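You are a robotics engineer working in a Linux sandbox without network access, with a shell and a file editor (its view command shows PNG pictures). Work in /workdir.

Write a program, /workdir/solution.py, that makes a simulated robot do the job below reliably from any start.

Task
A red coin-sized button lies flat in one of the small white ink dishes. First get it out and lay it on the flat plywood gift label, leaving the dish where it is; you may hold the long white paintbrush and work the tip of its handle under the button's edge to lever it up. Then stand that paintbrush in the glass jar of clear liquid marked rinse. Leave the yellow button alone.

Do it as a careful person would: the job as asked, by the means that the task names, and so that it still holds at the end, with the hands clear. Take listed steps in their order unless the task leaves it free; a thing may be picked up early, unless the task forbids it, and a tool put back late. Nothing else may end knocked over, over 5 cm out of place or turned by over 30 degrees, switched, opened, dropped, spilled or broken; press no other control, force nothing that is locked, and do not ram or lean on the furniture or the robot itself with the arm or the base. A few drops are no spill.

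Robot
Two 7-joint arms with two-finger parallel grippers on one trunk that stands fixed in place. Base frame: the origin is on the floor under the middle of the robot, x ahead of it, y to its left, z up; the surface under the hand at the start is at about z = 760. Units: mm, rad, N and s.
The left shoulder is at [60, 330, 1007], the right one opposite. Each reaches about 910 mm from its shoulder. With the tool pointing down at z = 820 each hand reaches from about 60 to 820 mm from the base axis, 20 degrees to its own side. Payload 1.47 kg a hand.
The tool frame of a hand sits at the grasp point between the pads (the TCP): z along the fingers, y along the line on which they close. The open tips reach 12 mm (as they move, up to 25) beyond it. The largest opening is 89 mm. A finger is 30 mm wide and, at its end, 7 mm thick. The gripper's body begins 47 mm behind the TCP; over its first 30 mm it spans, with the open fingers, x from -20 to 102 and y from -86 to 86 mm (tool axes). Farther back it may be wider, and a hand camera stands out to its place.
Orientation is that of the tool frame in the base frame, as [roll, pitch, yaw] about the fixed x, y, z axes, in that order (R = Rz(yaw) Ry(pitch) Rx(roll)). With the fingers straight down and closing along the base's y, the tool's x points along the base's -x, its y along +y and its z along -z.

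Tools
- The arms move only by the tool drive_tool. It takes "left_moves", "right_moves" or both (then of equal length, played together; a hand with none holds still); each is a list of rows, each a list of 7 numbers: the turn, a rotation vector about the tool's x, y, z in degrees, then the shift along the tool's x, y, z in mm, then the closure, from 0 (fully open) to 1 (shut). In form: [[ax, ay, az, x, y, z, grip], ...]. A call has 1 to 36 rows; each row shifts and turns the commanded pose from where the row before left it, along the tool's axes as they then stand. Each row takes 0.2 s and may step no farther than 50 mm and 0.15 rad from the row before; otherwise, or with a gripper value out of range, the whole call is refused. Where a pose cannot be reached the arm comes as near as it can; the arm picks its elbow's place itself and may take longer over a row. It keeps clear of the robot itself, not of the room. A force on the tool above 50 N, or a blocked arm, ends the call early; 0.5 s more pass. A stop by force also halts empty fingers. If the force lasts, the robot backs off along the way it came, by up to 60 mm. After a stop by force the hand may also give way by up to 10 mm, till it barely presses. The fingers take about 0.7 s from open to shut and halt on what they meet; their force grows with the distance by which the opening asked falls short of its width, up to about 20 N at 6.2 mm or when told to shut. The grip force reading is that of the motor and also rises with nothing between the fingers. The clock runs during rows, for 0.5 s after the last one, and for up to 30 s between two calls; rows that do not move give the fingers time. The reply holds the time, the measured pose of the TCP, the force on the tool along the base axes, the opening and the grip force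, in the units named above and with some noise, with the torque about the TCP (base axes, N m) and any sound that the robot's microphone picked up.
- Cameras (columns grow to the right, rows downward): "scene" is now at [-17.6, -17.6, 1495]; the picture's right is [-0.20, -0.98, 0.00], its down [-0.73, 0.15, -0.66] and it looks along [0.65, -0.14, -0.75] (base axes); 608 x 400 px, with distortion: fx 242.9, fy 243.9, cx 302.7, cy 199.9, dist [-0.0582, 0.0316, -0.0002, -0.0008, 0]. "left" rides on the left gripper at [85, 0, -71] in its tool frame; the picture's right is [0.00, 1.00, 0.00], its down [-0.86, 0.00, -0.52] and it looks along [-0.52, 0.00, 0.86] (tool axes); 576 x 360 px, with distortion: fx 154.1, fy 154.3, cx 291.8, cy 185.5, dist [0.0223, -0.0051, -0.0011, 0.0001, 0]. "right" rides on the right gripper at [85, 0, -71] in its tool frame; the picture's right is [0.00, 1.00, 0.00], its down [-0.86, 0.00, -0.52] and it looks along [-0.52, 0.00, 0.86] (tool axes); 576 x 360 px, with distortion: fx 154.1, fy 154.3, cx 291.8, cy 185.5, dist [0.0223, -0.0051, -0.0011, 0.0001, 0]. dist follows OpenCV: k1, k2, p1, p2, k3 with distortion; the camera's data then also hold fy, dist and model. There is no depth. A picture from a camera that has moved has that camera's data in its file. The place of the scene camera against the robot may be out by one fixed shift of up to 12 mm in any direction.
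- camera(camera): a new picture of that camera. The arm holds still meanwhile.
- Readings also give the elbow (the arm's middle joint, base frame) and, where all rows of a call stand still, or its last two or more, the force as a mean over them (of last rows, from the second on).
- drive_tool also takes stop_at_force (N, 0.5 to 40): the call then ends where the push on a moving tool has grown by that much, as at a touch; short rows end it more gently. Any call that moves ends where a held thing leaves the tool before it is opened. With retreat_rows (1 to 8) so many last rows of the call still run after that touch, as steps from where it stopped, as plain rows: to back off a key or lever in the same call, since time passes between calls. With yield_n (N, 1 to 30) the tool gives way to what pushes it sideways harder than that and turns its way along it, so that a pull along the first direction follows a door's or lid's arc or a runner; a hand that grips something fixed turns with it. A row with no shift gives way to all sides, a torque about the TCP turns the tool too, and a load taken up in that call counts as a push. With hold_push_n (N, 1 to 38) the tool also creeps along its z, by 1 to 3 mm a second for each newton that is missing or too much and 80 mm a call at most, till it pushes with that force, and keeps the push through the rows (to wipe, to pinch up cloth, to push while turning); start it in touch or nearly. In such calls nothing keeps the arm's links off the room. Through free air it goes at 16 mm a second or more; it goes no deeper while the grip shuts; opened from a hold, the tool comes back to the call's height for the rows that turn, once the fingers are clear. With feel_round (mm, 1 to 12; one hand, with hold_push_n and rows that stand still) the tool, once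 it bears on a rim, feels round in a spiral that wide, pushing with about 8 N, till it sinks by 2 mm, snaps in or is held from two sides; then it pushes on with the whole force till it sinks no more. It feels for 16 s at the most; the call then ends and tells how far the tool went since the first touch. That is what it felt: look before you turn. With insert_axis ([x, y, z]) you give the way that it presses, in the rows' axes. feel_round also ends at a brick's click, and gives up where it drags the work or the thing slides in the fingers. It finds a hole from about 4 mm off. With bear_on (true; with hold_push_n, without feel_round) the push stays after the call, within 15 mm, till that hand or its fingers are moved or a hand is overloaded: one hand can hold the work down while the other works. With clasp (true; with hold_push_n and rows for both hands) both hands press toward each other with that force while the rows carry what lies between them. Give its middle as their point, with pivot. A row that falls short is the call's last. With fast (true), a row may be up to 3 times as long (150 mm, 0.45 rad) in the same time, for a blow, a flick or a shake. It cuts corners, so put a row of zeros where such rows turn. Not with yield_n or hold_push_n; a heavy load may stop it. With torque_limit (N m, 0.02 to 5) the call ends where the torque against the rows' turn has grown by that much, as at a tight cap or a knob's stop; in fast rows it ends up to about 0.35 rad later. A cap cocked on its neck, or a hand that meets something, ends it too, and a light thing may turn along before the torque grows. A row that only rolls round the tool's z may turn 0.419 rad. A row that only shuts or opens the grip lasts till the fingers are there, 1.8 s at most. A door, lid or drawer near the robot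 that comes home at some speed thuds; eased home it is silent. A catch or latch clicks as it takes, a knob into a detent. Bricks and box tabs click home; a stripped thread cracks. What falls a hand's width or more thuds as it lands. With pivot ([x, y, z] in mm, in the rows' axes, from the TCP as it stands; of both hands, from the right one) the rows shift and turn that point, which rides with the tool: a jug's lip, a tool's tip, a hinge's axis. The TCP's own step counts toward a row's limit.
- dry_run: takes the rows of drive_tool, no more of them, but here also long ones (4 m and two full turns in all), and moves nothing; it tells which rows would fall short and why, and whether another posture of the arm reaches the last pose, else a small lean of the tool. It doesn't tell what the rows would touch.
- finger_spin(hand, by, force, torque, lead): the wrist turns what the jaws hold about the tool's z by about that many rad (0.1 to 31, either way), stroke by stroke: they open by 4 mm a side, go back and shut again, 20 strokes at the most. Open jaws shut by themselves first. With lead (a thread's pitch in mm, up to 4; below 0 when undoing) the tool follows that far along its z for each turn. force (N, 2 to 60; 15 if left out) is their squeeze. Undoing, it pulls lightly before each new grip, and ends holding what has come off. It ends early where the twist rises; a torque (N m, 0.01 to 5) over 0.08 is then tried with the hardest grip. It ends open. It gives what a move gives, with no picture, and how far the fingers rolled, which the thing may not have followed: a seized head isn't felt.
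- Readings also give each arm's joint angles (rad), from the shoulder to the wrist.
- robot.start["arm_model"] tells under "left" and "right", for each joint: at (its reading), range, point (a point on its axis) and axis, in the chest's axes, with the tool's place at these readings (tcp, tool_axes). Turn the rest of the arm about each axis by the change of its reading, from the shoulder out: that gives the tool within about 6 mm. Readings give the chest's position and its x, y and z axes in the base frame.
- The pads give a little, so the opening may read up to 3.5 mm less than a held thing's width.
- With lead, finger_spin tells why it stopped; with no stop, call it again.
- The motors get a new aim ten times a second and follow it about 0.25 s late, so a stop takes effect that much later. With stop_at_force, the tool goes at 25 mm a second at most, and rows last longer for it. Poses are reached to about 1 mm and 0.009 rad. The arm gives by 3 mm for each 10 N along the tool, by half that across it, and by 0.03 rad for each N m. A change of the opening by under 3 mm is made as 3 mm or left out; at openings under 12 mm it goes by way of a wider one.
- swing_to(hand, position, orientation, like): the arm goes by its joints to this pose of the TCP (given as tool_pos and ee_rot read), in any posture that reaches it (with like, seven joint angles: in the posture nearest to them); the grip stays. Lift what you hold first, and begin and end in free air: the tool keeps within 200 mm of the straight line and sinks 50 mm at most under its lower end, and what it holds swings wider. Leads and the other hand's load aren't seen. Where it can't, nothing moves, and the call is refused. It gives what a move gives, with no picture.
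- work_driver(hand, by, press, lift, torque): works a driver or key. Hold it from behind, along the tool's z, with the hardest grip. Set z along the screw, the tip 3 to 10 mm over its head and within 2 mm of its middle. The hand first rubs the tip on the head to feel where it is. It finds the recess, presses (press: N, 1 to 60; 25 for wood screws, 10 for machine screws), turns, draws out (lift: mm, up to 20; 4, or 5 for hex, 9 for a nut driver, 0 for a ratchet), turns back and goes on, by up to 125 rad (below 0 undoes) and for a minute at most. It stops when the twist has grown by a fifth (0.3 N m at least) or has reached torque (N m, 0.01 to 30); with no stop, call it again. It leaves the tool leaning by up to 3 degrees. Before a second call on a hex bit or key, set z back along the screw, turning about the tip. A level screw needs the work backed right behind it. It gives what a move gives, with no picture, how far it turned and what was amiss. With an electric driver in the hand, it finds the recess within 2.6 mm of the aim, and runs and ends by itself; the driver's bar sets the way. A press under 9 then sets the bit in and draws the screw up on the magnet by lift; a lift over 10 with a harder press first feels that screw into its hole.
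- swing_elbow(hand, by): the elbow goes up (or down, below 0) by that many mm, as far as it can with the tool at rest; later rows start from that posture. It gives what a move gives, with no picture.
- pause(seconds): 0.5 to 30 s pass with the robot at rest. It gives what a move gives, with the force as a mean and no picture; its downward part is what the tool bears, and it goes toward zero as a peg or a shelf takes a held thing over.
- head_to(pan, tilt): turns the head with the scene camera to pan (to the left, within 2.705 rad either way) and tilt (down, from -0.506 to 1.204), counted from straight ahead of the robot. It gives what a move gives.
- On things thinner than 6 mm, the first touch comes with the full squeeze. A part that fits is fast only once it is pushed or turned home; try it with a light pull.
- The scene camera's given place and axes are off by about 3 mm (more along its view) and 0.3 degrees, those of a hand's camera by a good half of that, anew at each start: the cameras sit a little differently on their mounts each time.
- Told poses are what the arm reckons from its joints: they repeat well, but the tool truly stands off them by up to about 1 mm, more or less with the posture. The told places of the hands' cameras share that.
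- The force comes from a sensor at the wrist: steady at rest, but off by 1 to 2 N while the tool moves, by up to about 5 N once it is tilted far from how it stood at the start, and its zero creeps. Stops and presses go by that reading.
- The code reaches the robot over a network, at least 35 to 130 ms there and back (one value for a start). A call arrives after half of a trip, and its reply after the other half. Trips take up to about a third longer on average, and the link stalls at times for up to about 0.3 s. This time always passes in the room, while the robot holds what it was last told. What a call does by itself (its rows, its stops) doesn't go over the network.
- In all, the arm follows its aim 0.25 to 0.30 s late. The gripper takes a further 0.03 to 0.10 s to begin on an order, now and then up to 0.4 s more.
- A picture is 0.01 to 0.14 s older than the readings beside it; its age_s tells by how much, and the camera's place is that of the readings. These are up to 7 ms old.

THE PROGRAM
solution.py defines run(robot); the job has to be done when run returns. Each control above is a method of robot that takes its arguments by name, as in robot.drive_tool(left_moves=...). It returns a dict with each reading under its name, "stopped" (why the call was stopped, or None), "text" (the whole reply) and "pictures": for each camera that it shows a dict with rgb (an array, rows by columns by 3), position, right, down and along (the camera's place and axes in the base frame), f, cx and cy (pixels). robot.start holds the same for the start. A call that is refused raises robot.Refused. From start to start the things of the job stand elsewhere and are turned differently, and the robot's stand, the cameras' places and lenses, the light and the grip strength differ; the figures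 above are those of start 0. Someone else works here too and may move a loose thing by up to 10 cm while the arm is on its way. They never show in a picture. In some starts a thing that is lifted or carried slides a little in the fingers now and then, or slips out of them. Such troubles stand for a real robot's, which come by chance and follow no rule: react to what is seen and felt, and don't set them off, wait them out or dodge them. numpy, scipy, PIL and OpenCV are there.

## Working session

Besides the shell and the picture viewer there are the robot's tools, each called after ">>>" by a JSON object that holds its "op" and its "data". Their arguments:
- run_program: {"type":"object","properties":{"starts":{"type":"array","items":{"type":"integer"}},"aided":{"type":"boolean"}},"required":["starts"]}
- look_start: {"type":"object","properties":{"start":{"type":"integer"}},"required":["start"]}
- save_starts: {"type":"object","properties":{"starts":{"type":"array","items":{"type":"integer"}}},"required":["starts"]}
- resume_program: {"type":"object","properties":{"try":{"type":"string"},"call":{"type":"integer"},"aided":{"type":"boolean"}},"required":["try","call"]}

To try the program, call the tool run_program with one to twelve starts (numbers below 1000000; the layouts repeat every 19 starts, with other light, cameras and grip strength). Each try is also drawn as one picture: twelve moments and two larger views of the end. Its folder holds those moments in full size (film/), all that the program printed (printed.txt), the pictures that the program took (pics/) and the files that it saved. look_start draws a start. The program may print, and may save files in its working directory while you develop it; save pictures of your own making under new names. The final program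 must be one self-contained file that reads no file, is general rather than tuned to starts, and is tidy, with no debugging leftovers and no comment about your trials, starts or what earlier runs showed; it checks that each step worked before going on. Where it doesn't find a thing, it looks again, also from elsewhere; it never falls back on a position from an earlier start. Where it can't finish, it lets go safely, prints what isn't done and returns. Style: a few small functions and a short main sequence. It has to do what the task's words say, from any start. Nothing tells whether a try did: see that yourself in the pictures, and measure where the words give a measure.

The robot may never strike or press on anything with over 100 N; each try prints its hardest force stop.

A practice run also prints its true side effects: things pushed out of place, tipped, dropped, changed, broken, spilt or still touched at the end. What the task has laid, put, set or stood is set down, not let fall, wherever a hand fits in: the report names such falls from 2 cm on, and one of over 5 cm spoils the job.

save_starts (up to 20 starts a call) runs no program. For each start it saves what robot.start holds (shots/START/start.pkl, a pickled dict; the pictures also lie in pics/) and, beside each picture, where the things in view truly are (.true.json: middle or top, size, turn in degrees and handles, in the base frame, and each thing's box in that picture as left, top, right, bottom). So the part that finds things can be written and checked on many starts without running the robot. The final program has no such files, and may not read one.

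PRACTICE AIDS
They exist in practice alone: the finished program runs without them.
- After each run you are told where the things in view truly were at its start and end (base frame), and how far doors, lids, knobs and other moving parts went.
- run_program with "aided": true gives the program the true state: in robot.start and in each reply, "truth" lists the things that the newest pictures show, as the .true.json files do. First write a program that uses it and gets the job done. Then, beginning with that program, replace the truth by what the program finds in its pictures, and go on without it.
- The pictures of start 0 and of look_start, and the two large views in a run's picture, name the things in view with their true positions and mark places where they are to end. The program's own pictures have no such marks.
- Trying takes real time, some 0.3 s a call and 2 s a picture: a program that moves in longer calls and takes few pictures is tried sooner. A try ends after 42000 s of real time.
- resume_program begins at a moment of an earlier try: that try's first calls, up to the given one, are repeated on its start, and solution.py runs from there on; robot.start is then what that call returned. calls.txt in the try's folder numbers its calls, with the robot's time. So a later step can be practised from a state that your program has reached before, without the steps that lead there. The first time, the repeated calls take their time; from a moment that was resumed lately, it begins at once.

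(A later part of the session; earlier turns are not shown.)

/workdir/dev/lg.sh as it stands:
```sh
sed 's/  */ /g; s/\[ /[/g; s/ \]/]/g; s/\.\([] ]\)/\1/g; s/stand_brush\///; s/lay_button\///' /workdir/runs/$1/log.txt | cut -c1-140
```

```bash
cd /workdir && for r in 010_start3 010_start4; do sh dev/lg.sh $r | grep -A1 " w [0-9.]* [1-9][0-9.]* F\|left t\|free_button/shift\|free_button \[" | grep -v "^--" | head -40| cut -c1-105; echo; done
```

```text
23 36.8 pick_up/grip [751.9 84 791.6] [-180 -4 -20] w 23.4 18.5 F [0.4 -0.3 0.2] 
 T btn([749, 85, 768], -90, 0)
24 38.4 rise [752.1 84.2 805.3] [-180 -4 -20] w 23.4 18.3 F [0.3 -0.1 -0.5] 
 T btn([749, 85, 781], -90, 0)
25 39.5 rise [745.5 86.4 864.6] [-180 -4 -20] w 23.4 18.2 F [0.2 -0.3 -0.5] 
 T btn([743, 87, 840], -90, 0)
26 41.9 find [469.7 87.6 864.2] [-180 -2 -34] w 21.7 0.0 F [0.3 -0.5 -0.2] stopped in row 10 (left hand):
 T btn([521, 70, 762], 147, 180)
73 112.8 pick_up/grip [471.6 89 785.1] [-180 0 60] w 24.1 18.5 F [0.1 -0.1 -0.3] 
74 114.4 rise [471.2 89.1 799.3] [-180 0 60] w 24.1 18.5 F [-0.2 -0.4 -0.3] 
 T btn([471, 88, 776], 147, 180)
75 115.6 rise [471 89.7 865.1] [-180 0 60] w 24.1 18.8 F [0.1 -0.3 -0.9] 
 T btn([470, 89, 842], 147, 180)
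76 118.2 find [366.3 88.4 864.9] [-180 -1 -22] w 21.7 0.1 F [0.3 -0.2 -0.4] stopped in row 11 (left hand)
 T btn([437, 31, 763], -173, 1)
99 151.1 pick_up/grip [439.9 29.8 785.2] [-180 0 -39] w 23.4 18.6 F [0.1 -0.3 -0.3] 
 T btn([438, 32, 762], -173, 0)
100 152.7 rise [439.6 29.5 799.1] [-180 0 -39] w 23.4 18.7 F [0 -0.4 -0.6] 
 T btn([437, 32, 776], -173, 0)
101 153.9 rise [439.7 30.9 865.1] [-180 0 -38] w 23.4 18.2 F [0 0.1 -1] 
 T btn([437, 33, 842], -173, 0)
102 155.3 find [344.4 88.3 864.6] [180 0 -40] w 23.4 18.3 F [-0.4 -0.1 -0.7] 
 T btn([342, 90, 841], -174, 0)
104 156.2 set_down/land [344.6 88.4 858.5] [180 0 -41] w 23.4 18.5 F [0.1 -0.1 -0.6] 
 T btn([342, 91, 835], -175, 0)
105 159.5 set_down/land [343 89.3 797] [-180 0 -41] w 23.4 18.3 F [0 -0.1 -0.4] 
 T btn([340, 92, 774], -175, 0)
106 163.7 set_down/land/touch [343.2 89.2 788.2] [-180 0 -41] w 23.4 18.7 F [0.2 -0.3 -0.3] TOUCH
 T btn([340, 92, 765], -175, 0)
137 202.0 pick_up/grip [716.1 21.6 788.7] [-179 -4 -43] w 10.1 18.8 F [0.1 -0.3 -0.5] 
 T brush([711, 27, 767], 48, 89)
138 203.6 rise [716.6 21.7 802.9] [-179 -4 -43] w 10.1 18.3 F [-0.1 -0.2 -0.8] 
 T brush([711, 28, 781], 48, 89)
139 205.1 rise [713.5 23 899.4] [-179 -4 -42] w 10.1 18.5 F [-0.2 -0.3 -0.2] 
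 T brush([708, 29, 878], 48, 89)
140 207.3 find [522.9 -51.8 899.7] [180 0 -39] w 10.1 19.2 F [-0.2 -0.5 -0.9] 
 T brush([516, -46, 879], 51, 93)
145 212.6 [503.3 -79.5 950.7] [180 55 -146] w 10.1 18.2 F [0.3 -0.3 -0.7] 
 T brush([522, -67, 946], -54, 148)
147 213.4 [503.1 -78.3 949.9] [-180 55 -146] w 10.1 18.7 F [0.2 -0.2 -1.2] 

25 40.5 pick_up/grip [699.2 84.1 790.7] [-180 0 -21] w 24.1 17.0 F [0.3 0.2 0.1] 
 T btn([699, 85, 768], -90, 0)
26 42.1 rise [699.3 84 804.9] [-180 0 -21] w 24.1 16.7 F [0.5 0.2 -0.4] 
 T btn([699, 85, 782], -90, 0)
27 43.5 rise [699.1 84.1 864.6] [-180 0 -21] w 24.1 17.1 F [-0.1 -0.2 0] 
 T btn([699, 85, 841], -90, 0)
28 46.9 find [299 101 864.7] [180 0 -44] w 23.7 16.9 F [-0.1 0.2 -0.5] 
 T btn([299, 101, 841], -120, 0)
30 47.8 set_down/land [298.1 102.3 857.4] [-180 0 -43] w 23.7 16.9 F [0 0.2 -0.4] 
 T btn([298, 103, 834], -120, 0)
31 51.3 set_down/land [298.7 102.6 797.9] [-180 0 -43] w 21.6 0.1 F [-0.1 0.3 -0.2] stopped in row 12 (le
 T btn([298, 101, 765], -120, 0)
49 80.5 pick_up/grip [299.3 100.5 788.3] [180 0 -44] w 23.1 18.2 F [0.3 0.4 -0.7] 
 T btn([299, 101, 765], -121, 0)
50 82.2 rise [299.3 100.3 802.2] [180 0 -44] w 23.1 17.9 F [0.2 0.1 -0.5] 
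 T btn([298, 101, 779], -121, 0)
51 83.9 rise [299.2 100.4 864.6] [180 0 -44] w 23.1 15.7 F [0.2 0.1 -0.2] 
 T btn([298, 102, 841], -121, 0)
52 84.7 find [298.1 102.1 864.9] [-180 0 -44] w 23.1 15.0 F [0 0.3 -0.5] 
 T btn([297, 103, 842], -121, 0)
54 85.7 set_down/land [299.2 102.3 858.5] [-180 0 -43] w 23.1 14.9 F [0.3 0.1 -0.3] 
 T btn([298, 103, 835], -120, 0)
55 88.9 set_down/land [297.5 101.7 796.6] [180 0 -44] w 23.1 15.4 F [0.6 -0.1 -0.3] 
 T btn([297, 103, 773], -121, 0)
56 92.8 set_down/land/touch [298.5 101.3 788.2] [180 0 -44] w 23.1 15.1 F [0.6 -0.4 0.4] TOUCH
 T btn([298, 102, 765], -121, 0)
87 132.5 pick_up/grip [666.6 19.1 788.3] [180 0 -42] w 10.0 15.3 F [0.4 -0.6 0.1] 
 T brush([660, 26, 767], 48, 89)
88 134.1 rise [666.6 19.5 802.1] [180 0 -42] w 10.0 16.2 F [0 -0.2 -0.7] 
 T brush([660, 26, 781], 48, 89)
89 135.5 rise [665.6 20.4 898.6] [-180 0 -43] w 10.0 16.2 F [0.1 -0.2 -1] 
 T brush([659, 28, 878], 48, 89)
90 138.5 find [338.6 -46.9 901.1] [180 0 -54] w 10.0 15.9 F [0.2 -0.4 -0.5] 
 T brush([333, -39, 878], 36, 89)
95 143.4 [304.5 -58.7 948.9] [-179 59 -142] w 10.0 15.5 F [0.1 -0.6 -0.1] 
 T brush([325, -44, 946], -52, 148)
97 144.3 [304.9 -57.7 947.3] [-180 59 -142] w 10.0 15.8 F [0.5 -0.1 -0.2] 
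 T brush([325, -42, 944], -52, 148)
98 148.2 [290.5 -68.9 867.4] [180 58 -142] w 10.0 16.2 F [0.4 -0.6 -0.5] 
 T brush([311, -54, 864], -52, 147)
```

```bash
cd /workdir && cat dev/final.py
```

```text
"""Lay the red button on the plywood label, then stand the white brush in the rinse jar.

The left hand does the job and finds things with its own camera. Lengths are in mm, angles in degrees.
"""
from collections import namedtuple
from contextlib import suppress

import cv2
import numpy as np
from scipy.ndimage import map_coordinates
from scipy.spatial.transform import Rotation

DESK = 760.0
UP = np.array([0.0, 0.0, 1.0])
CLEAR = DESK + 255      # height of the fingertips for wide looks, above everything
STATIONS = [(540, 15), (330, 110), (420, -200), (470, 270), (650, -130), (660, 190)]
TIP = 25.0              # how far the nearly shut fingertips reach beyond the TCP
FULL_OPENING = 89.0
SHOULDER = np.array([60.0, 330.0, 1007.0])
STRETCH = (190, 644)    # the span from shoulder to wrist that the elbow allows
MATCH = 0.42            # the least score that counts as having seen a thing
ATTEMPTS = 5


class Setback(Exception):
    """A step did not work."""


def require(condition, complaint):
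    if not condition:
        raise Setback(complaint)


# ---------------------------------------------------------------- geometry

def rotation(roll, pitch, yaw):
    return Rotation.from_euler("xyz", [roll, pitch, yaw], degrees=True).as_matrix()


def wrap(angle):
    return (angle + 180) % 360 - 180


def heading(angle):
    a = np.radians(angle)
    return np.stack([np.cos(a), np.sin(a), 0 * a], axis=-1)


def at_height(point, z):
    return np.array([point[0], point[1], z], float)


def apart(a, b):
    return np.hypot(a[0] - b[0], a[1] - b[1])


def ring(radius, count=12):
    return radius * heading(np.arange(count) * 360 / count)


def grid(*ranges):
    return np.stack(np.meshgrid(*ranges, indexing="ij"), axis=-1).reshape(-1, len(ranges))


def placed(at, axis, shape):
    """A flat shape's points (along, across), laid out at each of many poses: [pose, point, 3]."""
    return at[:, None] + np.asarray(shape, float) @ np.stack([axis, np.cross(UP, axis)], axis=1)


# ---------------------------------------------------------------- seeing

class View:
    """A picture, balanced on the white desk, whose layers can be read at points of the base frame."""

    def __init__(self, picture, shift=0):
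        self.camera, self.origin = picture, np.array(picture["position"]) + shift
        rgb = picture["rgb"].astype(np.float32)
        pixels = rgb[:len(rgb) // 2].reshape(-1, 3)
        level = pixels.sum(axis=1)
        white = np.median(pixels[level >= np.percentile(level, 60)], axis=0)
        r, g, b = cv2.split(cv2.GaussianBlur(rgb, (0, 0), 0.6) / white)
        self.layers = {
            "light": g,
            "dark": np.clip(0.6 - g, 0, None),
            "red": (r - g - abs(g - b)) / (r + 0.1),
            "tan": np.clip(1 - np.hypot(g / (r + 0.01) - 0.87, b / (r + 0.01) - 0.68) / 0.25, 0, 1),
            "brown": r - b,
            "glass": np.clip(g - r, -0.04, 0.12) * (g > 0.45),
        }

    def read(self, layer, points):
        """The layer's values at points [..., 3]; nan outside the picture."""
        c = self.camera
        x, y, z = ((points - self.origin).reshape(-1, 3) @ np.c_[c["right"], c["down"], c["along"]]).T
        z = np.where(z > 0.4 * np.hypot(x, y), z, np.nan)
        x, y = x / z, y / z
        k1, k2, p1, p2, k3 = c["dist"]
        rr = x * x + y * y
        k = 1 + rr * (k1 + rr * (k2 + rr * k3))
        u = c["cx"] + c["f"] * (x * k + 2 * p1 * x * y + p2 * (rr + 2 * x * x))
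        v = c["cy"] + c["fy"] * (y * k + 2 * p2 * x * y + p1 * (rr + 2 * y * y))
        values = map_coordinates(self.layers[layer], np.nan_to_num([v, u], nan=-9), order=1, cval=np.nan)
        return values.reshape(points.shape[:-1])


def rank(values, share):
    """A quantile over the points of each pose; unseen points count as 0."""
    return np.sort(np.nan_to_num(values), axis=1)[:, round(share * (values.shape[1] - 1))]


def peak(poses, scores, share):
    """The middle of the poses that reach this share of the best score."""
    weights = np.clip(scores - share * scores.max(), 0, None) + 1e-12
    return weights @ poses / weights.sum()


def button_score(view, at, axis):
    """A red disc with no red around it."""
    inside, outside = (view.read("red", at[:, None] + ring(r)) for r in (8.5, 15.5))
    return (rank(inside, 0.1) - rank(outside, 0.9)) / 0.4


def label_score(view, at, axis):
    """A rectangle of plywood with no plywood around it."""
    edge = np.r_[grid([-0.7, -0.35, 0, 0.35, 0.7], [-1, 1]), grid([-1, 1], [-0.3, 0.3])]
    inside, outside = (view.read("tan", placed(at, axis, edge * size)) for size in ((39, 19), (52, 32)))
    return rank(inside, 0.15) - rank(outside, 0.95)


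def jar_score(view, at, axis):
    """A greenish rim above a greenish disc of liquid."""
    rim, beyond = (view.read("glass", at[:, None] + ring(r, 24) + 65 * UP) for r in (31.3, 37))
    liquid, around = (view.read("glass", at[:, None] + ring(r) + 28 * UP) for r in (25, 52))
    return np.clip(rank(rim - beyond, 0.35) / 0.02, 0, None) * np.clip((rank(liquid, 0.45) - rank(around, 0.6)) / 0.03, 0, 1)


def dish_score(view, at, axis):
    """A white rim around a darker pool."""
    rim, pool = (view.read("light", at[:, None] + ring(r, 24)) for r in (37.5, 32.5))
    return rank(rim - pool, 0.25) / 0.3


def brush_score(view, at, axis):
    """A white handle, a black ferrule with its middle at the pose, and brown bristles, along axis."""
    def along(layer, places, side=0):
        return view.read(layer, placed(at, axis, [(x, side) for x in places]))
    head = (-17, -8, 0, 8, 17, 27, 35)
    handle = rank(along("light", (-24, -35, -50, -70)), 0)
    sides = np.minimum(rank(along("light", head, 9), 0.6), rank(along("light", head, -9), 0.6))
    contrast = np.minimum(handle, sides) - along("light", head).max(axis=1)
    bristles = along("brown", (25, 29, 33)).mean(axis=1) - along("brown", (-12, 0, 12)).mean(axis=1).clip(-0.02)
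    return np.nan_to_num(np.minimum(contrast, 3 * bristles)) / 0.6


# A thing is sought at its height, on a grid of steps and yaws, where its layer exceeds the cue.
# The fingertips stand at hover for a close look at it, and when they carry it.
Thing = namedtuple("Thing", "name score height step yaws layer cue hover")
BUTTON = Thing("red button", button_score, DESK + 9, 3, (0,), "red", 0.1, DESK + 80)
LABEL = Thing("plywood label", label_score, DESK + 3, 6, range(0, 180, 12), "brown", 0.1, DESK + 80)
JAR = Thing("rinse jar", jar_score, DESK, 3, (0,), "light", 0, DESK + 115)
BRUSH = Thing("white brush", brush_score, DESK + 8, 2.5, range(0, 360, 6), "dark", 0.1, DESK + 115)
DISH = Thing("ink dish", dish_score, DESK + 15, 1.5, (0,), "light", 0, None)
Sighting = namedtuple("Sighting", "at yaw score")


def detect(view, thing, centre, span):
    """The best match for a thing on the desk within span of centre."""
    def scores(poses):
        return thing.score(view, np.c_[poses[:, :2], np.full(len(poses), thing.height)], heading(poses[:, 2]))
    steps = np.arange(-span, span + 1, thing.step)
    spots = grid(centre[0] + steps, centre[1] + steps, [thing.height])
    spots = spots[(spots[:, 0] > 200) & (spots[:, 0] < 880) & (view.read(thing.layer, spots) > thing.cue)]
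    if not len(spots):
        return Sighting(centre, 0, 0)
    layers = [np.c_[spots[:, :2], np.full(len(spots), yaw)] for yaw in thing.yaws]
    best = np.concatenate(layers)[np.concatenate([scores(poses) for poses in layers]).argmax()]
    fine = np.linspace(-2, 2, 17)
    poses = best + grid(fine * thing.step, fine * thing.step, fine * 3 if len(thing.yaws) > 1 else [0])
    match = scores(poses)
    x, y, yaw = peak(poses, match, 0.75)
    return Sighting(np.array([x, y, thing.height]), yaw, match.max())


def camera_error(view, position, axes):
    """How far the hand camera sits from its told place (tool axes), by the outline of the open fingertips."""
    outline = np.array([(16, 51, z, 0, 1, 0) for z in (-3, 0, 3, 6)] + [(16, y, 8.8, 0, 0, 1) for y in (47, 48, 49, 50)])
    points, outward = np.hsplit(np.r_[outline, outline * [1, -1, 1, 1, -1, 1]], 2)
    shifts = grid(*[np.arange(-7, 7.1, 0.4)] * 3)
    inner, outer = (view.read("dark", position + (points + side * outward - shifts[:, None]) @ axes.T) for side in (-1, 1))
    return peak(shifts, (inner - outer).mean(axis=1), 0.92)


def brush_in_hand(arm):
    """The held brush's tip (tool axes) and its pitch away from the palm, by the three edges along its head."""
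    view = arm.view()
    poses = grid(np.arange(-30, 30, 0.25), np.arange(-30, 40, 0.5))

    def point(poses, along, radius=0):
        axis, back = (heading(poses[..., 1] + turn)[..., [0, 2, 1]] for turn in (0, -90))
        return np.array([0, 0, 21.5]) + (poses[..., :1] + along) * axis + radius * back

    def edge(layer, along, radius):
        before, after = (view.read(layer, arm.position + point(poses, along + d, radius) @ arm.axes.T) for d in (-1.5, 1.5))
        return np.clip(np.nan_to_num(after - before), 0, None)
    match = np.sqrt(edge("dark", 42, 4.5) * edge("brown", 82, 4.5)) * (0.3 + edge("light", 106.5, 0))
    best = peak(poses, match, 0.8)
    return point(best, 106), best[1]


# ---------------------------------------------------------------- moving

def bearing(point):
    return np.degrees(np.arctan2(point[1] - SHOULDER[1], point[0] - SHOULDER[0]))


def stretch(position, axes):
    """The span from shoulder to wrist that a pose needs. A pose is (position of the TCP, tool axes)."""
    span = position - 247 * axes[:, 2] - SHOULDER
    along = span @ axes[:, 2]
    return np.hypot(along, np.linalg.norm(span - along * axes[:, 2]) - 76)


def within_reach(position, axes):
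    return position - max(0, stretch(position, axes) - STRETCH[1]) * heading(bearing(position))


def lean_for(point, wanted=0):
    """The outward lean of the hand, nearest to the wanted one, with which the fingertips reach a point."""
    for lean in sorted(np.arange(-30, 60, 0.5), key=lambda lean: abs(lean - wanted)):
        axes = rotation(180, -lean, bearing(point))
        if STRETCH[0] < stretch(point - TIP * axes[:, 2], axes) < STRETCH[1] - 1:
            return lean
    raise Setback("a place is out of reach")


def hand_pose(point, turn=0, lean=0):
    """The fingertips at a point, with the camera on the far side of the hand or turned away from there."""
    axes = rotation(0, -lean_for(point, lean), bearing(point)) @ rotation(180, 0, turn)
    return point - TIP * axes[:, 2], axes


class Arm:
    """The left arm with its gripper and camera."""

    def __init__(self, robot):
        self.robot, self.reply = robot, robot.start
        self.opening = FULL_OPENING
        self.taken_at = None    # the pose at which the thing in the hand was picked up
        self.seen = {}          # where each thing was last known to be
        self.camera_error = camera_error(View(robot.start["pictures"]["left"]), self.position, self.axes)

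    @property
    def position(self):
        return np.array(self.reply["left_tool_pos"])

    @property
    def axes(self):
        return rotation(*np.degrees(self.reply["left_ee_rot"]))

    @property
    def tips(self):
        return self.position + TIP * self.axes[:, 2]

    @property
    def width(self):
        return self.reply["left_gripper_width"]

    def squeezes(self, force):
        return self.reply["left_finger_force"] > force and self.width > 3

    def view(self):
        return View(self.robot.camera(camera="left")["pictures"]["left"], self.axes @ self.camera_error)

    def rows(self, position, axes, step=30):
        """Rows to a pose that keep within reach and turn the wrist the way its range allows."""
        def angles(position, axes, twist):
            roll, pitch, yaw = Rotation.from_matrix(axes).as_euler("xyz", degrees=True)
            middle = bearing(position) + twist
            return np.array([roll % 360, pitch, middle + wrap(yaw - middle)])
        start = angles(self.position, self.axes, np.degrees(self.reply["left_joint angles"][6]))
        swing, way = angles(position, axes, 0) - start, position - self.position
        count = int(max(np.linalg.norm(way) / step, abs(swing).sum() / 8)) + 1
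        rows, here, frame = [], self.position, self.axes
        for share in np.arange(1, count + 1) / count:
            turned = rotation(*(start + share * swing))
            there = within_reach(self.position + share * way, turned) if share < 1 else position
            turn = Rotation.from_matrix(frame.T @ turned).as_rotvec(degrees=True)
            rows.append(np.r_[turn, frame.T @ (there - here), 1 - self.opening / FULL_OPENING].tolist())
            here, frame = there, turned
        return rows

    def drive(self, rows, **options):
        self.reply = self.robot.drive_tool(left_moves=rows, **options)
        if self.taken_at is not None and not self.squeezes(4):
            self.taken_at = None
            raise Setback("the held thing slipped out")

    def move(self, position, axes, step=30, **options):
        """Head for a pose; tells whether the way was free."""
        rows = self.rows(position, axes, step)
        for first in range(0, len(rows), 36):
            self.drive(rows[first:first + 36], **options)
            if self.reply["stopped"]:
                return False
        return True

    def go(self, position, axes):
        require(self.move(position, axes) and np.linalg.norm(self.position - position) < 10, "the arm fell short")

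    def shift(self, by, step=30, **options):
        return self.move(self.position + by, self.axes, step, **options)

    def grip(self, opening):
        self.opening = opening
        self.drive([[0, 0, 0, 0, 0, 0, 1 - opening / FULL_OPENING]])

    def touch(self, depth):
        """Sink slowly until the hand meets something."""
        self.shift(-depth * UP, 0.6, stop_at_force=1.5)

    def land(self, position, axes):
        """Come down on a pose from above, and go on from there until the hand meets something."""
        self.go(position + 60 * UP, axes)
        if self.move(position, axes, 5, stop_at_force=4):
            self.touch(20)

    def rise(self, height):
        """Take the fingertips up to a height, slowly at first."""
        if self.tips[2] < DESK + 15:
            self.shift(14 * UP, 3)
        if self.tips[2] < height:
            self.move(within_reach(self.position + (height - self.tips[2]) * UP, self.axes), self.axes)


# ---------------------------------------------------------------- finding, picking up and setting down

def look_pose(thing, sighting):
    """The hand above a thing: over the brush's balance point, and beside the jar, which a held brush would hide."""
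    point = at_height(sighting.at, thing.hover)
    if thing is BRUSH:
        point -= 60 * heading(sighting.yaw)
        return hand_pose(point, np.clip(wrap(sighting.yaw - bearing(point)), -165, 165))
    return hand_pose(point + (70 if thing is JAR else 0) * heading(bearing(point) + 90))


def candidates(arm, thing):
    """Where a thing may be: where it was last, then whatever is most like it from each station."""
    if thing in arm.seen:
        yield arm.seen.pop(thing)
    for station in STATIONS:
        arm.go(*hand_pose(at_height(station, CLEAR), lean=30))
        yield detect(arm.view(), thing, station, 450)


def find(arm, thing):
    """Hover over a thing and give its place, once a close look has found it right under the hand."""
    for sighting in candidates(arm, thing):
        for _ in range(4):
            if sighting.score < MATCH:
                break
            arm.go(*look_pose(thing, sighting))
            expected, sighting = sighting, detect(arm.view(), thing, sighting.at, 130)
            if sighting.score >= MATCH and apart(sighting.at, expected.at) < 12:
                arm.seen[thing] = sighting
                return sighting
    raise Setback(f"the {thing.name} was not found")


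def pick_up(arm, position, axes, width):
    """Land the fingers on both sides of a thing of this width and pinch it; tells whether they have it."""
    arm.land(position, axes)
    surface = arm.position[2]
    # The fingers close in small steps and just clear of the surface, so that they drag no dish along.
    for _ in range(3):
        if arm.position[2] < surface + 0.65:
            arm.shift((surface + 0.9 - arm.position[2]) * UP)
    while arm.opening - 3.1 > width + 0.3 and not arm.squeezes(4):
        arm.grip(arm.opening - 3.1)
    arm.touch(3)
    while arm.opening > width - 5 and not arm.squeezes(12):
        arm.grip(arm.opening - 3.1)
    if arm.squeezes(12) and abs(arm.width - width) < 3.5:
        arm.taken_at = arm.position, arm.axes
    else:
        arm.grip(arm.width + 4)
    return arm.taken_at is not None


def let_go(arm):
    arm.taken_at = None
    arm.grip(arm.width + 2.7)


def set_down(arm, position, axes):
    """Lower the held thing until it rests at about this pose, and leave it there."""
    arm.land(position + 10 * UP, axes)
    let_go(arm)
    arm.shift(UP)
    arm.grip(arm.opening + 3.5)
    arm.rise(BUTTON.hover)


def withdraw(arm):
    """Put back what the hand still holds, and take the hand up clear of everything."""
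    with suppress(Setback, arm.robot.Refused):
        if arm.taken_at is not None:
            position, axes = arm.taken_at
            arm.rise(DESK + 200)
            arm.go(within_reach(position + 120 * UP, axes), axes)
            set_down(arm, position, axes)
    with suppress(Setback, arm.robot.Refused):
        arm.rise(CLEAR)


# ---------------------------------------------------------------- the button

def roomy_spot(point, obstacles):
    """The nearest spot with room for the fingers round the button: the point itself if it will do."""
    def room(spot):
        return np.hypot(*(obstacles - spot)[:, :2].T).min()
    if room(point) < 31:
        for _ in range(60):
            if room(point) < 34.3:
                point = max(point + ring(1, 36), key=room)
    return point


def free_button(arm):
    """Find the button; while it lies close to a dish's wall or the brush, slide it away with a fingertip."""
    for _ in range(4):
        brush = find(arm, BRUSH)
        obstacles = brush.at + np.arange(-182, 45, 3)[:, None] * heading(brush.yaw)
        button = find(arm, BUTTON).at
        dish = detect(arm.view(), DISH, button, 75)
        if dish.score >= MATCH:
            obstacles = np.r_[obstacles, dish.at + ring(35, 72)]
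        way = roomy_spot(button, obstacles) - button
        if not way.any():
            return button
        arm.grip(0)
        arm.land(*hand_pose(at_height(button + 7 * way / np.linalg.norm(way), DESK + 20)))
        if arm.tips[2] < DESK + 13:
            arm.shift(way, 2, hold_push_n=2)
        arm.rise(BUTTON.hover)
    return find(arm, BUTTON).at


def button_pose(point, turn, lean):
    """A leaning hand holds the button toward the low corners of its fingers."""
    return hand_pose(point + np.clip(lean, -7, 7) * heading(bearing(point)), turn, lean)


def button_is_laid(arm):
    return apart(find(arm, LABEL).at, find(arm, BUTTON).at) < 13


def lay_button(arm):
    """Pinch the button by its edge, from other sides if need be, and lay it on the label."""
    find(arm, LABEL)
    for turn in (0, 90, 45, -45):
        button = at_height(free_button(arm), DESK + 18)
        lean = lean_for(button)
        arm.grip(31)
        picked = pick_up(arm, *button_pose(button, turn, lean), 24)
        arm.rise(BUTTON.hover)
        if picked:
            label = arm.seen[BUTTON] = find(arm, LABEL)
            set_down(arm, *button_pose(label.at, turn, lean))
            require(button_is_laid(arm), "the button does not lie on the label")
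            return
    raise Setback("the button could not be picked up")


# ---------------------------------------------------------------- the brush

def jar_poses(jar, tip, pitch, roll, azimuth):
    """The poses with the held brush, bristles down and slanting toward azimuth, above the jar and in it."""
    axes = rotation(180 + roll, 57, azimuth) @ rotation(0, pitch, 0)
    return [(jar + out * heading(azimuth) + up * UP - axes @ tip, axes) for out, up in ((3, 90), (20, 8))]


def jar_approach(arm, jar, tip, pitch):
    """The roll and azimuth for the brush that suit the arm best."""
    def strain(way):
        stretches = [stretch(*pose) for pose in jar_poses(jar, tip, pitch, *way)]
        return abs(way[0]) + 0.2 * abs(abs(way[1] - bearing(jar)) - 90) + 5 * max(0, max(stretches) - 620)
    for way in sorted(grid(range(-60, 61, 20), bearing(jar) + np.arange(-140, 141, 20)), key=strain)[:20]:
        rows = arm.rows(*jar_poses(jar, tip, pitch, *way)[0])
        if "short" not in arm.robot.dry_run(left_moves=rows[:36])["text"]:
            return way
    raise Setback("the jar is out of reach")


def brush_stands(view, jar, azimuth):
    """Whether the black ferrule shows in the mouth of the jar."""
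    mouth = placed((jar + 53 * UP)[None], heading(azimuth)[None], grid(range(-14, 1, 2), range(-6, 7)))
    return rank(view.read("dark", mouth), 0.95)[0] > 0.2


def stand_brush(arm):
    """Take the brush at its balance point, lower its bristles to the jar's floor and let it lean on the rim."""
    if not button_is_laid(arm):
        lay_button(arm)
    find(arm, JAR)
    arm.grip(26.5)
    position, axes = look_pose(BRUSH, find(arm, BRUSH))
    require(pick_up(arm, position + (DESK + 18 - BRUSH.hover) * UP, axes, 10), "the brush could not be picked up")
    arm.rise(BRUSH.hover)
    jar = find(arm, JAR).at
    roll, azimuth = jar_approach(arm, jar, *brush_in_hand(arm))
    for _ in range(2):
        above, inside = jar_poses(jar, *brush_in_hand(arm), roll, azimuth)
        arm.go(*above)
    arm.move(*inside, 8, stop_at_force=3)
    require(arm.position[2] < inside[0][2] + 15, "the brush did not go into the jar")
    let_go(arm)
    arm.grip(30)
    arm.shift(-70 * arm.axes[:, 2])
    require(brush_stands(arm.view(), jar, azimuth), "the brush does not stand in the jar")


# ---------------------------------------------------------------- the job

def achieve(step, arm):
    """Try a step until it has worked; tells whether it has."""
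    for _ in range(ATTEMPTS):
        try:
            step(arm)
            return True
        except (Setback, arm.robot.Refused) as setback:
            print(f"Setback: {setback}.")
            withdraw(arm)
    return False


def run(robot):
    arm = Arm(robot)
    robot.swing_to(hand="right", position=[200, -600, 1080], orientation=[np.pi, 0, np.pi / 2],
                   like=robot.start["right_joint angles"])
    if not achieve(lay_button, arm):
        print("Not done: the button is not on the label, and the brush is not in the jar.")
    elif not achieve(stand_brush, arm):
        print("Not done: the brush is not in the jar.")
    withdraw(arm)
```

```bash
cd /workdir && cat dev/shim.py dev/mk.sh dev/lg.sh; ls; ls dev
```

```text
# ======== dev shim
import json, inspect
NAMES={'red two-hole button':'btn','white filbert brush':'brush','plywood gift label':'label','rinse jar':'jar','dish of thinned peach ink':'dish','yellow two-hole button':'yel'}
T={}; LOOKS=[]
np.set_printoptions(precision=1,suppress=True,linewidth=250)
def log(*a):
    with open('log.txt','a') as f: print(*a,file=f)
def note(rep):
    ch=[]
    for o in rep.get('truth',[]):
        n=NAMES.get(o['name'])
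        if n:
            v=([int(x) for x in o['centre']],int(o['yaw']),o['tilt'])
            if T.get(n)!=v: ch.append(f'{n}{v}')
            T[n]=v
    if ch: log('      T',*ch)
def where(): return '/'.join([f.function for f in inspect.stack(0)[2:] if f.function in FUNCS][::-1][-3:])
FUNCS={k for k,v in list(globals().items()) if callable(v)}|{'rise','touch','grip','land'}
FUNCS-={'run','require','achieve','stand_brush','lay_button'}
class Spy:
    def __init__(s,robot): s.r=robot; s.Refused=robot.Refused; s.start=robot.start; s.n=0; s.last=robot.start; note(robot.start)
    def drive_tool(s,**kw):
        r=s.r.drive_tool(**kw); s.n+=1; side='left' if 'left_moves' in kw else 'right'
        if side=='left': s.last=r
        snd=[l for l in r['text'].split('\n') if 'sound' in l or 'hear' in l]
        st=r['stopped'] or ''; st='TOUCH' if 'force on the tool changed' in st else st[:70]
        log(s.n,r['time_s'],where(),np.array(r[side+'_tool_pos']),np.degrees(r[side+'_ee_rot']).round().astype(int),'w',r[side+'_gripper_width'],r[side+'_finger_force'],'F',np.array(r[side+'_ft_force']),st,*snd)
        note(r); return r
    def camera(s,**kw):
        r=s.r.camera(**kw); s.n+=1; note(r); l=s.last
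        LOOKS.append(dict(tag=where(),n=s.n,truth=dict(T),pos=l['left_tool_pos'],R=rotation(*np.degrees(l['left_ee_rot'])).tolist(),w=l['left_gripper_width'],cal=CALS[0].tolist(),q=l['left_joint angles'])); json.dump(LOOKS,open('looks.json','w'))
        return r
    def swing_to(s,**kw):
        r=s.r.swing_to(**kw); s.n+=1; log(s.n,r['time_s'],'swing',r['right_tool_pos'],r['right_elbow'],r['right_joint angles']); return r
    def dry_run(s,**kw):
        r=s.r.dry_run(**kw); s.n+=1; log(s.n,'dry',r['text'][:14]+r['text'][-150:].split('(')[-1] if 'short' in r['text'] else 'ok'); return r
CALS=[]
_ce=camera_error
def camera_error(*a):
    CALS.append(_ce(*a)); log('cal',CALS[-1]); return CALS[-1]
_det=detect
def detect(view,thing,centre,span):
    s=_det(view,thing,centre,span); n={BUTTON.name:'btn',LABEL.name:'label',JAR.name:'jar',BRUSH.name:'brush',DISH.name:'dish'}[thing.name]; e=''
    if n in T:
        g=np.array(T[n][0])+(68.5*heading(T[n][1]-90) if n=='brush' else 0); e=np.array(s.at[:2])-g[:2]
    LOOKS[-1].update(thing=n,span=span); json.dump(LOOKS,open('looks.json','w'))
    log('   SEE',n,span,round(s.score,2),np.array(s.at[:2]),round(s.yaw),'err',e); return s
_bih=brush_in_hand
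def brush_in_hand(arm):
    r=_bih(arm); log('   HAND',r[0],round(r[1],1)); return r
_req=require
def require(c,m):
    if not c: log('!!! SETBACK',m)
    _req(c,m)
_run=run
def run(robot):
    _run(Spy(robot))
    note(robot.camera(camera='scene')); log('END',T)
cd /workdir; cat dev/final.py dev/shim.py $1 > solution.py; python3 -c "import solution"
sed 's/  */ /g; s/\[ /[/g; s/ \]/]/g; s/\.\([] ]\)/\1/g; s/stand_brush\///; s/lay_button\///' /workdir/runs/$1/log.txt | cut -c1-140
dev
pics
runs
shots
solution.py
start0
v.png
aided1.py
aided2.py
base.py
cal.py
cal2.py
cam.py
data.py
ds2.py
ev.py
ev2.py
evf.py
final.py
kin.py
lg.sh
lib1.py
lib2.py
mk.sh
mont.py
shim.py
show.py
tags.py
vis.py
```

```bash
cd /workdir && ls runs | tail -20; sh dev/lg.sh 010_start3 | sed -n 20,140p
```

```text
005_start15
005_start16
005_start2
005_start4
005_start5
005_start8
006_start16
007_start4
008_start16
008_start3
008_start6
009_start10
009_start12
009_start16
009_start3
009_start7
009_start9
010_start3
010_start4
010_start7
17 26.7 pick_up/land [750.9 84.5 802.7] [-180 -4 -20] w 30.8 0.0 F [0.4 -0.2 -0.2] 
18 31.6 pick_up/land/touch [752.1 84.3 791.2] [-180 -4 -20] w 30.8 0.2 F [0.6 -0.3 0.6] TOUCH
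 T btn([749, 84, 767], -90, 0)
19 32.4 pick_up [752.1 84.1 792] [-180 -4 -20] w 30.8 0.0 F [0.4 0 0] 
 T btn([749, 84, 768], -90, 0)
20 33.7 pick_up/grip [752.1 84 792.1] [-180 -4 -20] w 28.0 0.1 F [0.3 -0.1 0] 
21 34.5 pick_up/grip [752.1 84 792.1] [-180 -4 -20] w 24.8 0.0 F [0.5 -0.1 -0.1] 
 T btn([749, 85, 768], -90, 0)
22 36.0 pick_up/touch [752 84 791.4] [-180 -4 -20] w 24.8 0.1 F [0.2 0 0.4] TOUCH
 T btn([749, 85, 767], -90, 0)
23 36.8 pick_up/grip [751.9 84 791.6] [-180 -4 -20] w 23.4 18.5 F [0.4 -0.3 0.2] 
 T btn([749, 85, 768], -90, 0)
24 38.4 rise [752.1 84.2 805.3] [-180 -4 -20] w 23.4 18.3 F [0.3 -0.1 -0.5] 
 T btn([749, 85, 781], -90, 0)
25 39.5 rise [745.5 86.4 864.6] [-180 -4 -20] w 23.4 18.2 F [0.2 -0.3 -0.5] 
 T btn([743, 87, 840], -90, 0)
26 41.9 find [469.7 87.6 864.2] [-180 -2 -34] w 21.7 0.0 F [0.3 -0.5 -0.2] stopped in row 10 (left hand): the held thing left the tool; the 
 T btn([521, 70, 762], 147, 180)
27 43.7 withdraw/rise [469.3 88.1 1039.4] [-180 -2 -34] w 21.7 0.0 F [0.2 -0.2 -0.5] 
28 45.1 find/candidates [530.3 21.8 1037.9] [180 -30 -33] w 21.7 0.0 F [0.5 -0.2 0.2] 
 SEE label 450 0.25 [859.2 -225.7] 143 err [516.2 -314.7]
30 47.4 find/candidates [320.2 118.8 1034.4] [180 -31 -39] w 21.7 0.0 F [0.5 -0.3 -0.3] 
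 SEE label 450 0.79 [344.1 90.4] 36 err [1.1 1.4]
32 49.3 find [343.6 90.7 864.8] [-180 0 -40] w 21.7 0.1 F [0.6 -0.4 0.1] 
 SEE label 130 0.95 [344 89] 36 err [1 -0]
34 53.4 free_button/find [714.5 21.5 900.7] [-179 -5 -43] w 21.7 0.1 F [0.3 -0.3 0.1] 
 SEE brush 130 0.87 [761.4 -19.6] 317 err [0.3 0.1]
36 54.9 free_button/find [747.7 85.4 864.7] [180 -4 -20] w 21.7 0.1 F [0.2 -0.6 0.2] 
 SEE btn 130 0.03 [785.6 -39.9] 0 err [264.6 -109.9]
38 58.4 free_button/find/candidates [530.5 20.2 1035.3] [-180 -30 -33] w 21.7 0.0 F [0.8 -0.2 0] 
 SEE btn 450 0.11 [518.3 65.5] 0 err [-2.7 -4.5]
40 61.5 free_button/find/candidates [319.8 117.7 1036.3] [180 -30 -39] w 21.7 0.0 F [0.4 -0.2 -0.1] 
 SEE btn 450 0.92 [518.3 72] 0 err [-2.7 2]
42 64.0 free_button/find [518 72.6 865] [-180 0 -29] w 21.7 0.2 F [0.2 -0.4 -0.8] 
 SEE btn 130 1.18 [523.7 69.3] 0 err [2.7 -0.7]
 SEE dish 75 0.04 [527.9 48.9] 0 err [-221.1 -35.1]
45 65.2 grip [518.2 72.8 864.8] [-180 0 -29] w 30.8 0.1 F [0.2 -0.4 -0.6] 
46 66.0 pick_up/land [523.7 69.3 863.9] [-180 0 -30] w 30.8 0.0 F [0.4 -0.2 -0.4] 
47 69.2 pick_up/land [523.6 69.7 802] [-180 0 -29] w 30.8 0.2 F [0.2 -0.1 -0.2] 
 T btn([468, 90, 762], 147, 180)
48 76.3 pick_up/land/touch [523.6 69.3 784.6] [-180 0 -29] w 30.8 0.1 F [-0.2 0 -0.2] TOUCH
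49 77.1 pick_up [523.7 69.4 785.7] [-180 0 -29] w 30.8 0.1 F [0 -0.4 -0.5] 
50 78.4 pick_up/grip [523.7 69.4 785.7] [-180 0 -29] w 27.6 0.0 F [0.2 -0.5 -0.4] 
51 79.2 pick_up/grip [523.7 69.4 785.7] [-180 0 -29] w 24.8 0.1 F [0 -0.5 -0.4] 
52 80.5 pick_up/touch [523.8 69.5 785.1] [-180 0 -29] w 24.8 0.1 F [-0.1 -0.1 0.1] TOUCH
53 81.8 pick_up/grip [523.8 69.5 785.2] [-180 0 -29] w 21.7 0.2 F [-0.2 -0.2 -0.1] 
54 82.6 pick_up/grip [523.8 69.6 785.2] [-180 0 -29] w 18.9 0.1 F [0.1 -0.2 -0.3] 
55 83.6 pick_up/grip [523.8 69.6 785.2] [-180 0 -29] w 22.8 0.0 F [-0.1 -0.1 -0.4] 
56 85.2 rise [523.6 69.3 799.3] [-180 0 -29] w 22.8 0.0 F [0 -0.3 -0.7] 
57 87.2 rise [524.9 70.5 863.7] [-180 0 -29] w 22.8 0.2 F [0.2 -0.2 -0.5] 
58 89.2 free_button/find [714.6 21.1 900.8] [-179 -5 -43] w 22.8 0.0 F [0 -0.2 0] 
 SEE brush 130 0.93 [761.4 -19.6] 317 err [0.3 0.2]
60 91.3 free_button/find [523.1 69.5 864.8] [-180 0 -29] w 22.8 0.0 F [-0.2 -0.5 -0.3] 
 SEE btn 130 1.13 [472.7 88.8] 0 err [4.7 -1.2]
62 92.5 free_button/find [473.5 88.8 865] [180 0 -30] w 22.8 0.0 F [0.4 -0.4 0] 
 SEE btn 130 1.18 [471.3 89.1] 0 err [3.3 -0.9]
 SEE dish 75 0.04 [498.3 92.5] 0 err [-250.7 8.5]
65 93.7 grip [473.7 89.3 864.2] [180 0 -30] w 30.8 0.0 F [0.4 -0.2 -0.2] 
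66 96.7 pick_up/land [471.5 88.8 863] [180 0 60] w 30.8 0.1 F [0 0.2 -0.4] 
67 100.1 pick_up/land [471.3 89.3 803.7] [-180 0 60] w 30.8 0.1 F [0.5 0.3 -0.8] 
68 107.3 pick_up/land/touch [471.8 89 785] [-180 0 60] w 30.8 0.1 F [-0.3 -0.2 0] TOUCH
69 108.1 pick_up [471.6 89 785.8] [-180 0 60] w 30.8 0.1 F [0.1 0.1 -0.6] 
70 109.5 pick_up/grip [471.6 89 785.8] [-180 0 60] w 27.6 0.0 F [0.1 0.2 -0.6] 
 T btn([470, 89, 762], 147, 180)
71 110.2 pick_up/grip [471.7 89 785.8] [-180 0 60] w 24.8 0.0 F [-0.1 -0.1 -0.7] 
 T btn([471, 89, 762], 147, 180)
72 111.5 pick_up/touch [471.8 88.9 785] [-180 0 60] w 24.8 0.0 F [0.1 -0.2 0.2] TOUCH
 T btn([471, 88, 762], 147, 180)
73 112.8 pick_up/grip [471.6 89 785.1] [-180 0 60] w 24.1 18.5 F [0.1 -0.1 -0.3] 
74 114.4 rise [471.2 89.1 799.3] [-180 0 60] w 24.1 18.5 F [-0.2 -0.4 -0.3] 
 T btn([471, 88, 776], 147, 180)
75 115.6 rise [471 89.7 865.1] [-180 0 60] w 24.1 18.8 F [0.1 -0.3 -0.9] 
 T btn([470, 89, 842], 147, 180)
76 118.2 find [366.3 88.4 864.9] [-180 -1 -22] w 21.7 0.1 F [0.3 -0.2 -0.4] stopped in row 11 (left hand): the held thing left the tool; the
 T btn([437, 31, 763], -173, 1)
77 120.0 withdraw/rise [365.8 88.4 1040.2] [180 -1 -22] w 21.7 0.0 F [0.2 -0.2 -0.7] 
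 T btn([437, 31, 762], -173, 0)
78 121.8 find/candidates [530 22.4 1036.4] [-180 -30 -33] w 21.7 0.1 F [0.5 0.1 -0.2] 
 SEE label 450 0.25 [858.1 -225.1] 143 err [515.1 -314.1]
80 124.2 find/candidates [320.5 117.3 1034.9] [180 -30 -39] w 21.7 0.0 F [0.2 -0.1 -0.5] 
 SEE label 450 0.79 [344.2 90.4] 36 err [1.2 1.4]
82 126.2 find [344.3 90.9 865.5] [-180 0 -41] w 21.7 0.0 F [0 -0.5 -0.3] 
 SEE label 130 0.95 [344.4 88.8] 36 err [1.4 -0.2]
84 129.5 free_button/find [714.1 22.5 899.6] [-179 -5 -42] w 21.7 0.0 F [0.3 -0.6 0] 
 SEE brush 130 0.87 [761.3 -19.5] 317 err [0.2 0.2]
86 132.0 free_button/find [472.3 89.2 863.4] [-180 0 -31] w 21.7 0.1 F [0 -0.2 -0.9] 
 SEE btn 130 0.78 [440.9 32.1] 0 err [3.9 1.1]
88 133.3 free_button/find [441.4 32.2 864.8] [180 0 -38] w 21.7 0.0 F [0.4 0.1 -0.9] 
 SEE btn 130 1.22 [439.8 29.4] 0 err [2.8 -1.6]
 SEE dish 75 0.04 [471.4 26.2] 0 err [-277.6 -57.8]
91 134.4 grip [441.3 32.3 865.3] [180 0 -38] w 30.8 0.1 F [0.2 -0.7 -0.3] 
92 135.2 pick_up/land [439.9 29.5 863.1] [-180 0 -39] w 30.8 0.0 F [0.1 -0.5 -0.5] 
93 138.4 pick_up/land [440.3 29.5 802.4] [-180 0 -39] w 30.8 0.0 F [0.3 -0.2 -0.5] 
94 145.6 pick_up/land/touch [440.2 29.7 784.9] [-180 0 -39] w 30.8 0.0 F [0.4 -0.3 -0.3] TOUCH
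95 146.4 pick_up [440.1 29.8 785.6] [-180 0 -39] w 30.8 0.0 F [0.1 -0.4 -0.5] 
96 147.7 pick_up/grip [440.1 29.8 785.6] [-180 0 -39] w 27.6 0.1 F [-0.1 -0.4 -0.4] 
97 148.5 pick_up/grip [440.1 29.8 785.6] [-180 0 -39] w 24.8 0.0 F [0.2 -0.4 -0.4] 
 T btn([437, 32, 762], -173, 0)
98 149.8 pick_up/touch [440 29.8 785.2] [-180 0 -39] w 24.8 0.1 F [0.2 0 0.4] TOUCH
99 151.1 pick_up/grip [439.9 29.8 785.2] [-180 0 -39] w 23.4 18.6 F [0.1 -0.3 -0.3] 
 T btn([438, 32, 762], -173, 0)
100 152.7 rise [439.6 29.5 799.1] [-180 0 -39] w 23.4 18.7 F [0 -0.4 -0.6] 
 T btn([437, 32, 776], -173, 0)
101 153.9 rise [439.7 30.9 865.1] [-180 0 -38] w 23.4 18.2 F [0 0.1 -1] 
 T btn([437, 33, 842], -173, 0)
102 155.3 find [344.4 88.3 864.6] [180 0 -40] w 23.4 18.3 F [-0.4 -0.1 -0.7] 
 T btn([342, 90, 841], -174, 0)
 T btn([342, 90, 842], -174, 0)
 SEE label 130 0.95 [344 88.8] 36 err [1 -0.2]
104 156.2 set_down/land [344.6 88.4 858.5] [180 0 -41] w 23.4 18.5 F [0.1 -0.1 -0.6] 
 T btn([342, 91, 835], -175, 0)
105 159.5 set_down/land [343 89.3 797] [-180 0 -41] w 23.4 18.3 F [0 -0.1 -0.4] 
 T btn([340, 92, 774], -175, 0)
106 163.7 set_down/land/touch [343.2 89.2 788.2] [-180 0 -41] w 23.4 18.7 F [0.2 -0.3 -0.3] TOUCH
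 T btn([340, 92, 765], -175, 0)
107 165.0 set_down/let_go/grip [343.2 89.2 788.2] [-180 0 -41] w 25.5 0.0 F [0.3 -0.3 -0.5] 
108 165.8 set_down [342.9 89.5 789.1] [-180 0 -41] w 25.5 0.0 F [0 -0.3 -0.7] 
109 166.8 set_down/grip [342.9 89.4 789.1] [-180 0 -41] w 29.7 0.1 F [0 -0.4 -0.7] 
110 168.4 set_down/rise [343 89.4 803.6] [-180 0 -41] w 29.7 0.1 F [-0.3 -0.4 -1] 
111 169.6 set_down/rise [343.2 89.9 864.9] [-180 0 -41] w 29.7 0.1 F [0 -0.2 -0.7] 
112 170.5 button_is_laid/find [344 88 864.7] [180 0 -40] w 29.7 0.0 F [0 0.2 -0.3] 
```

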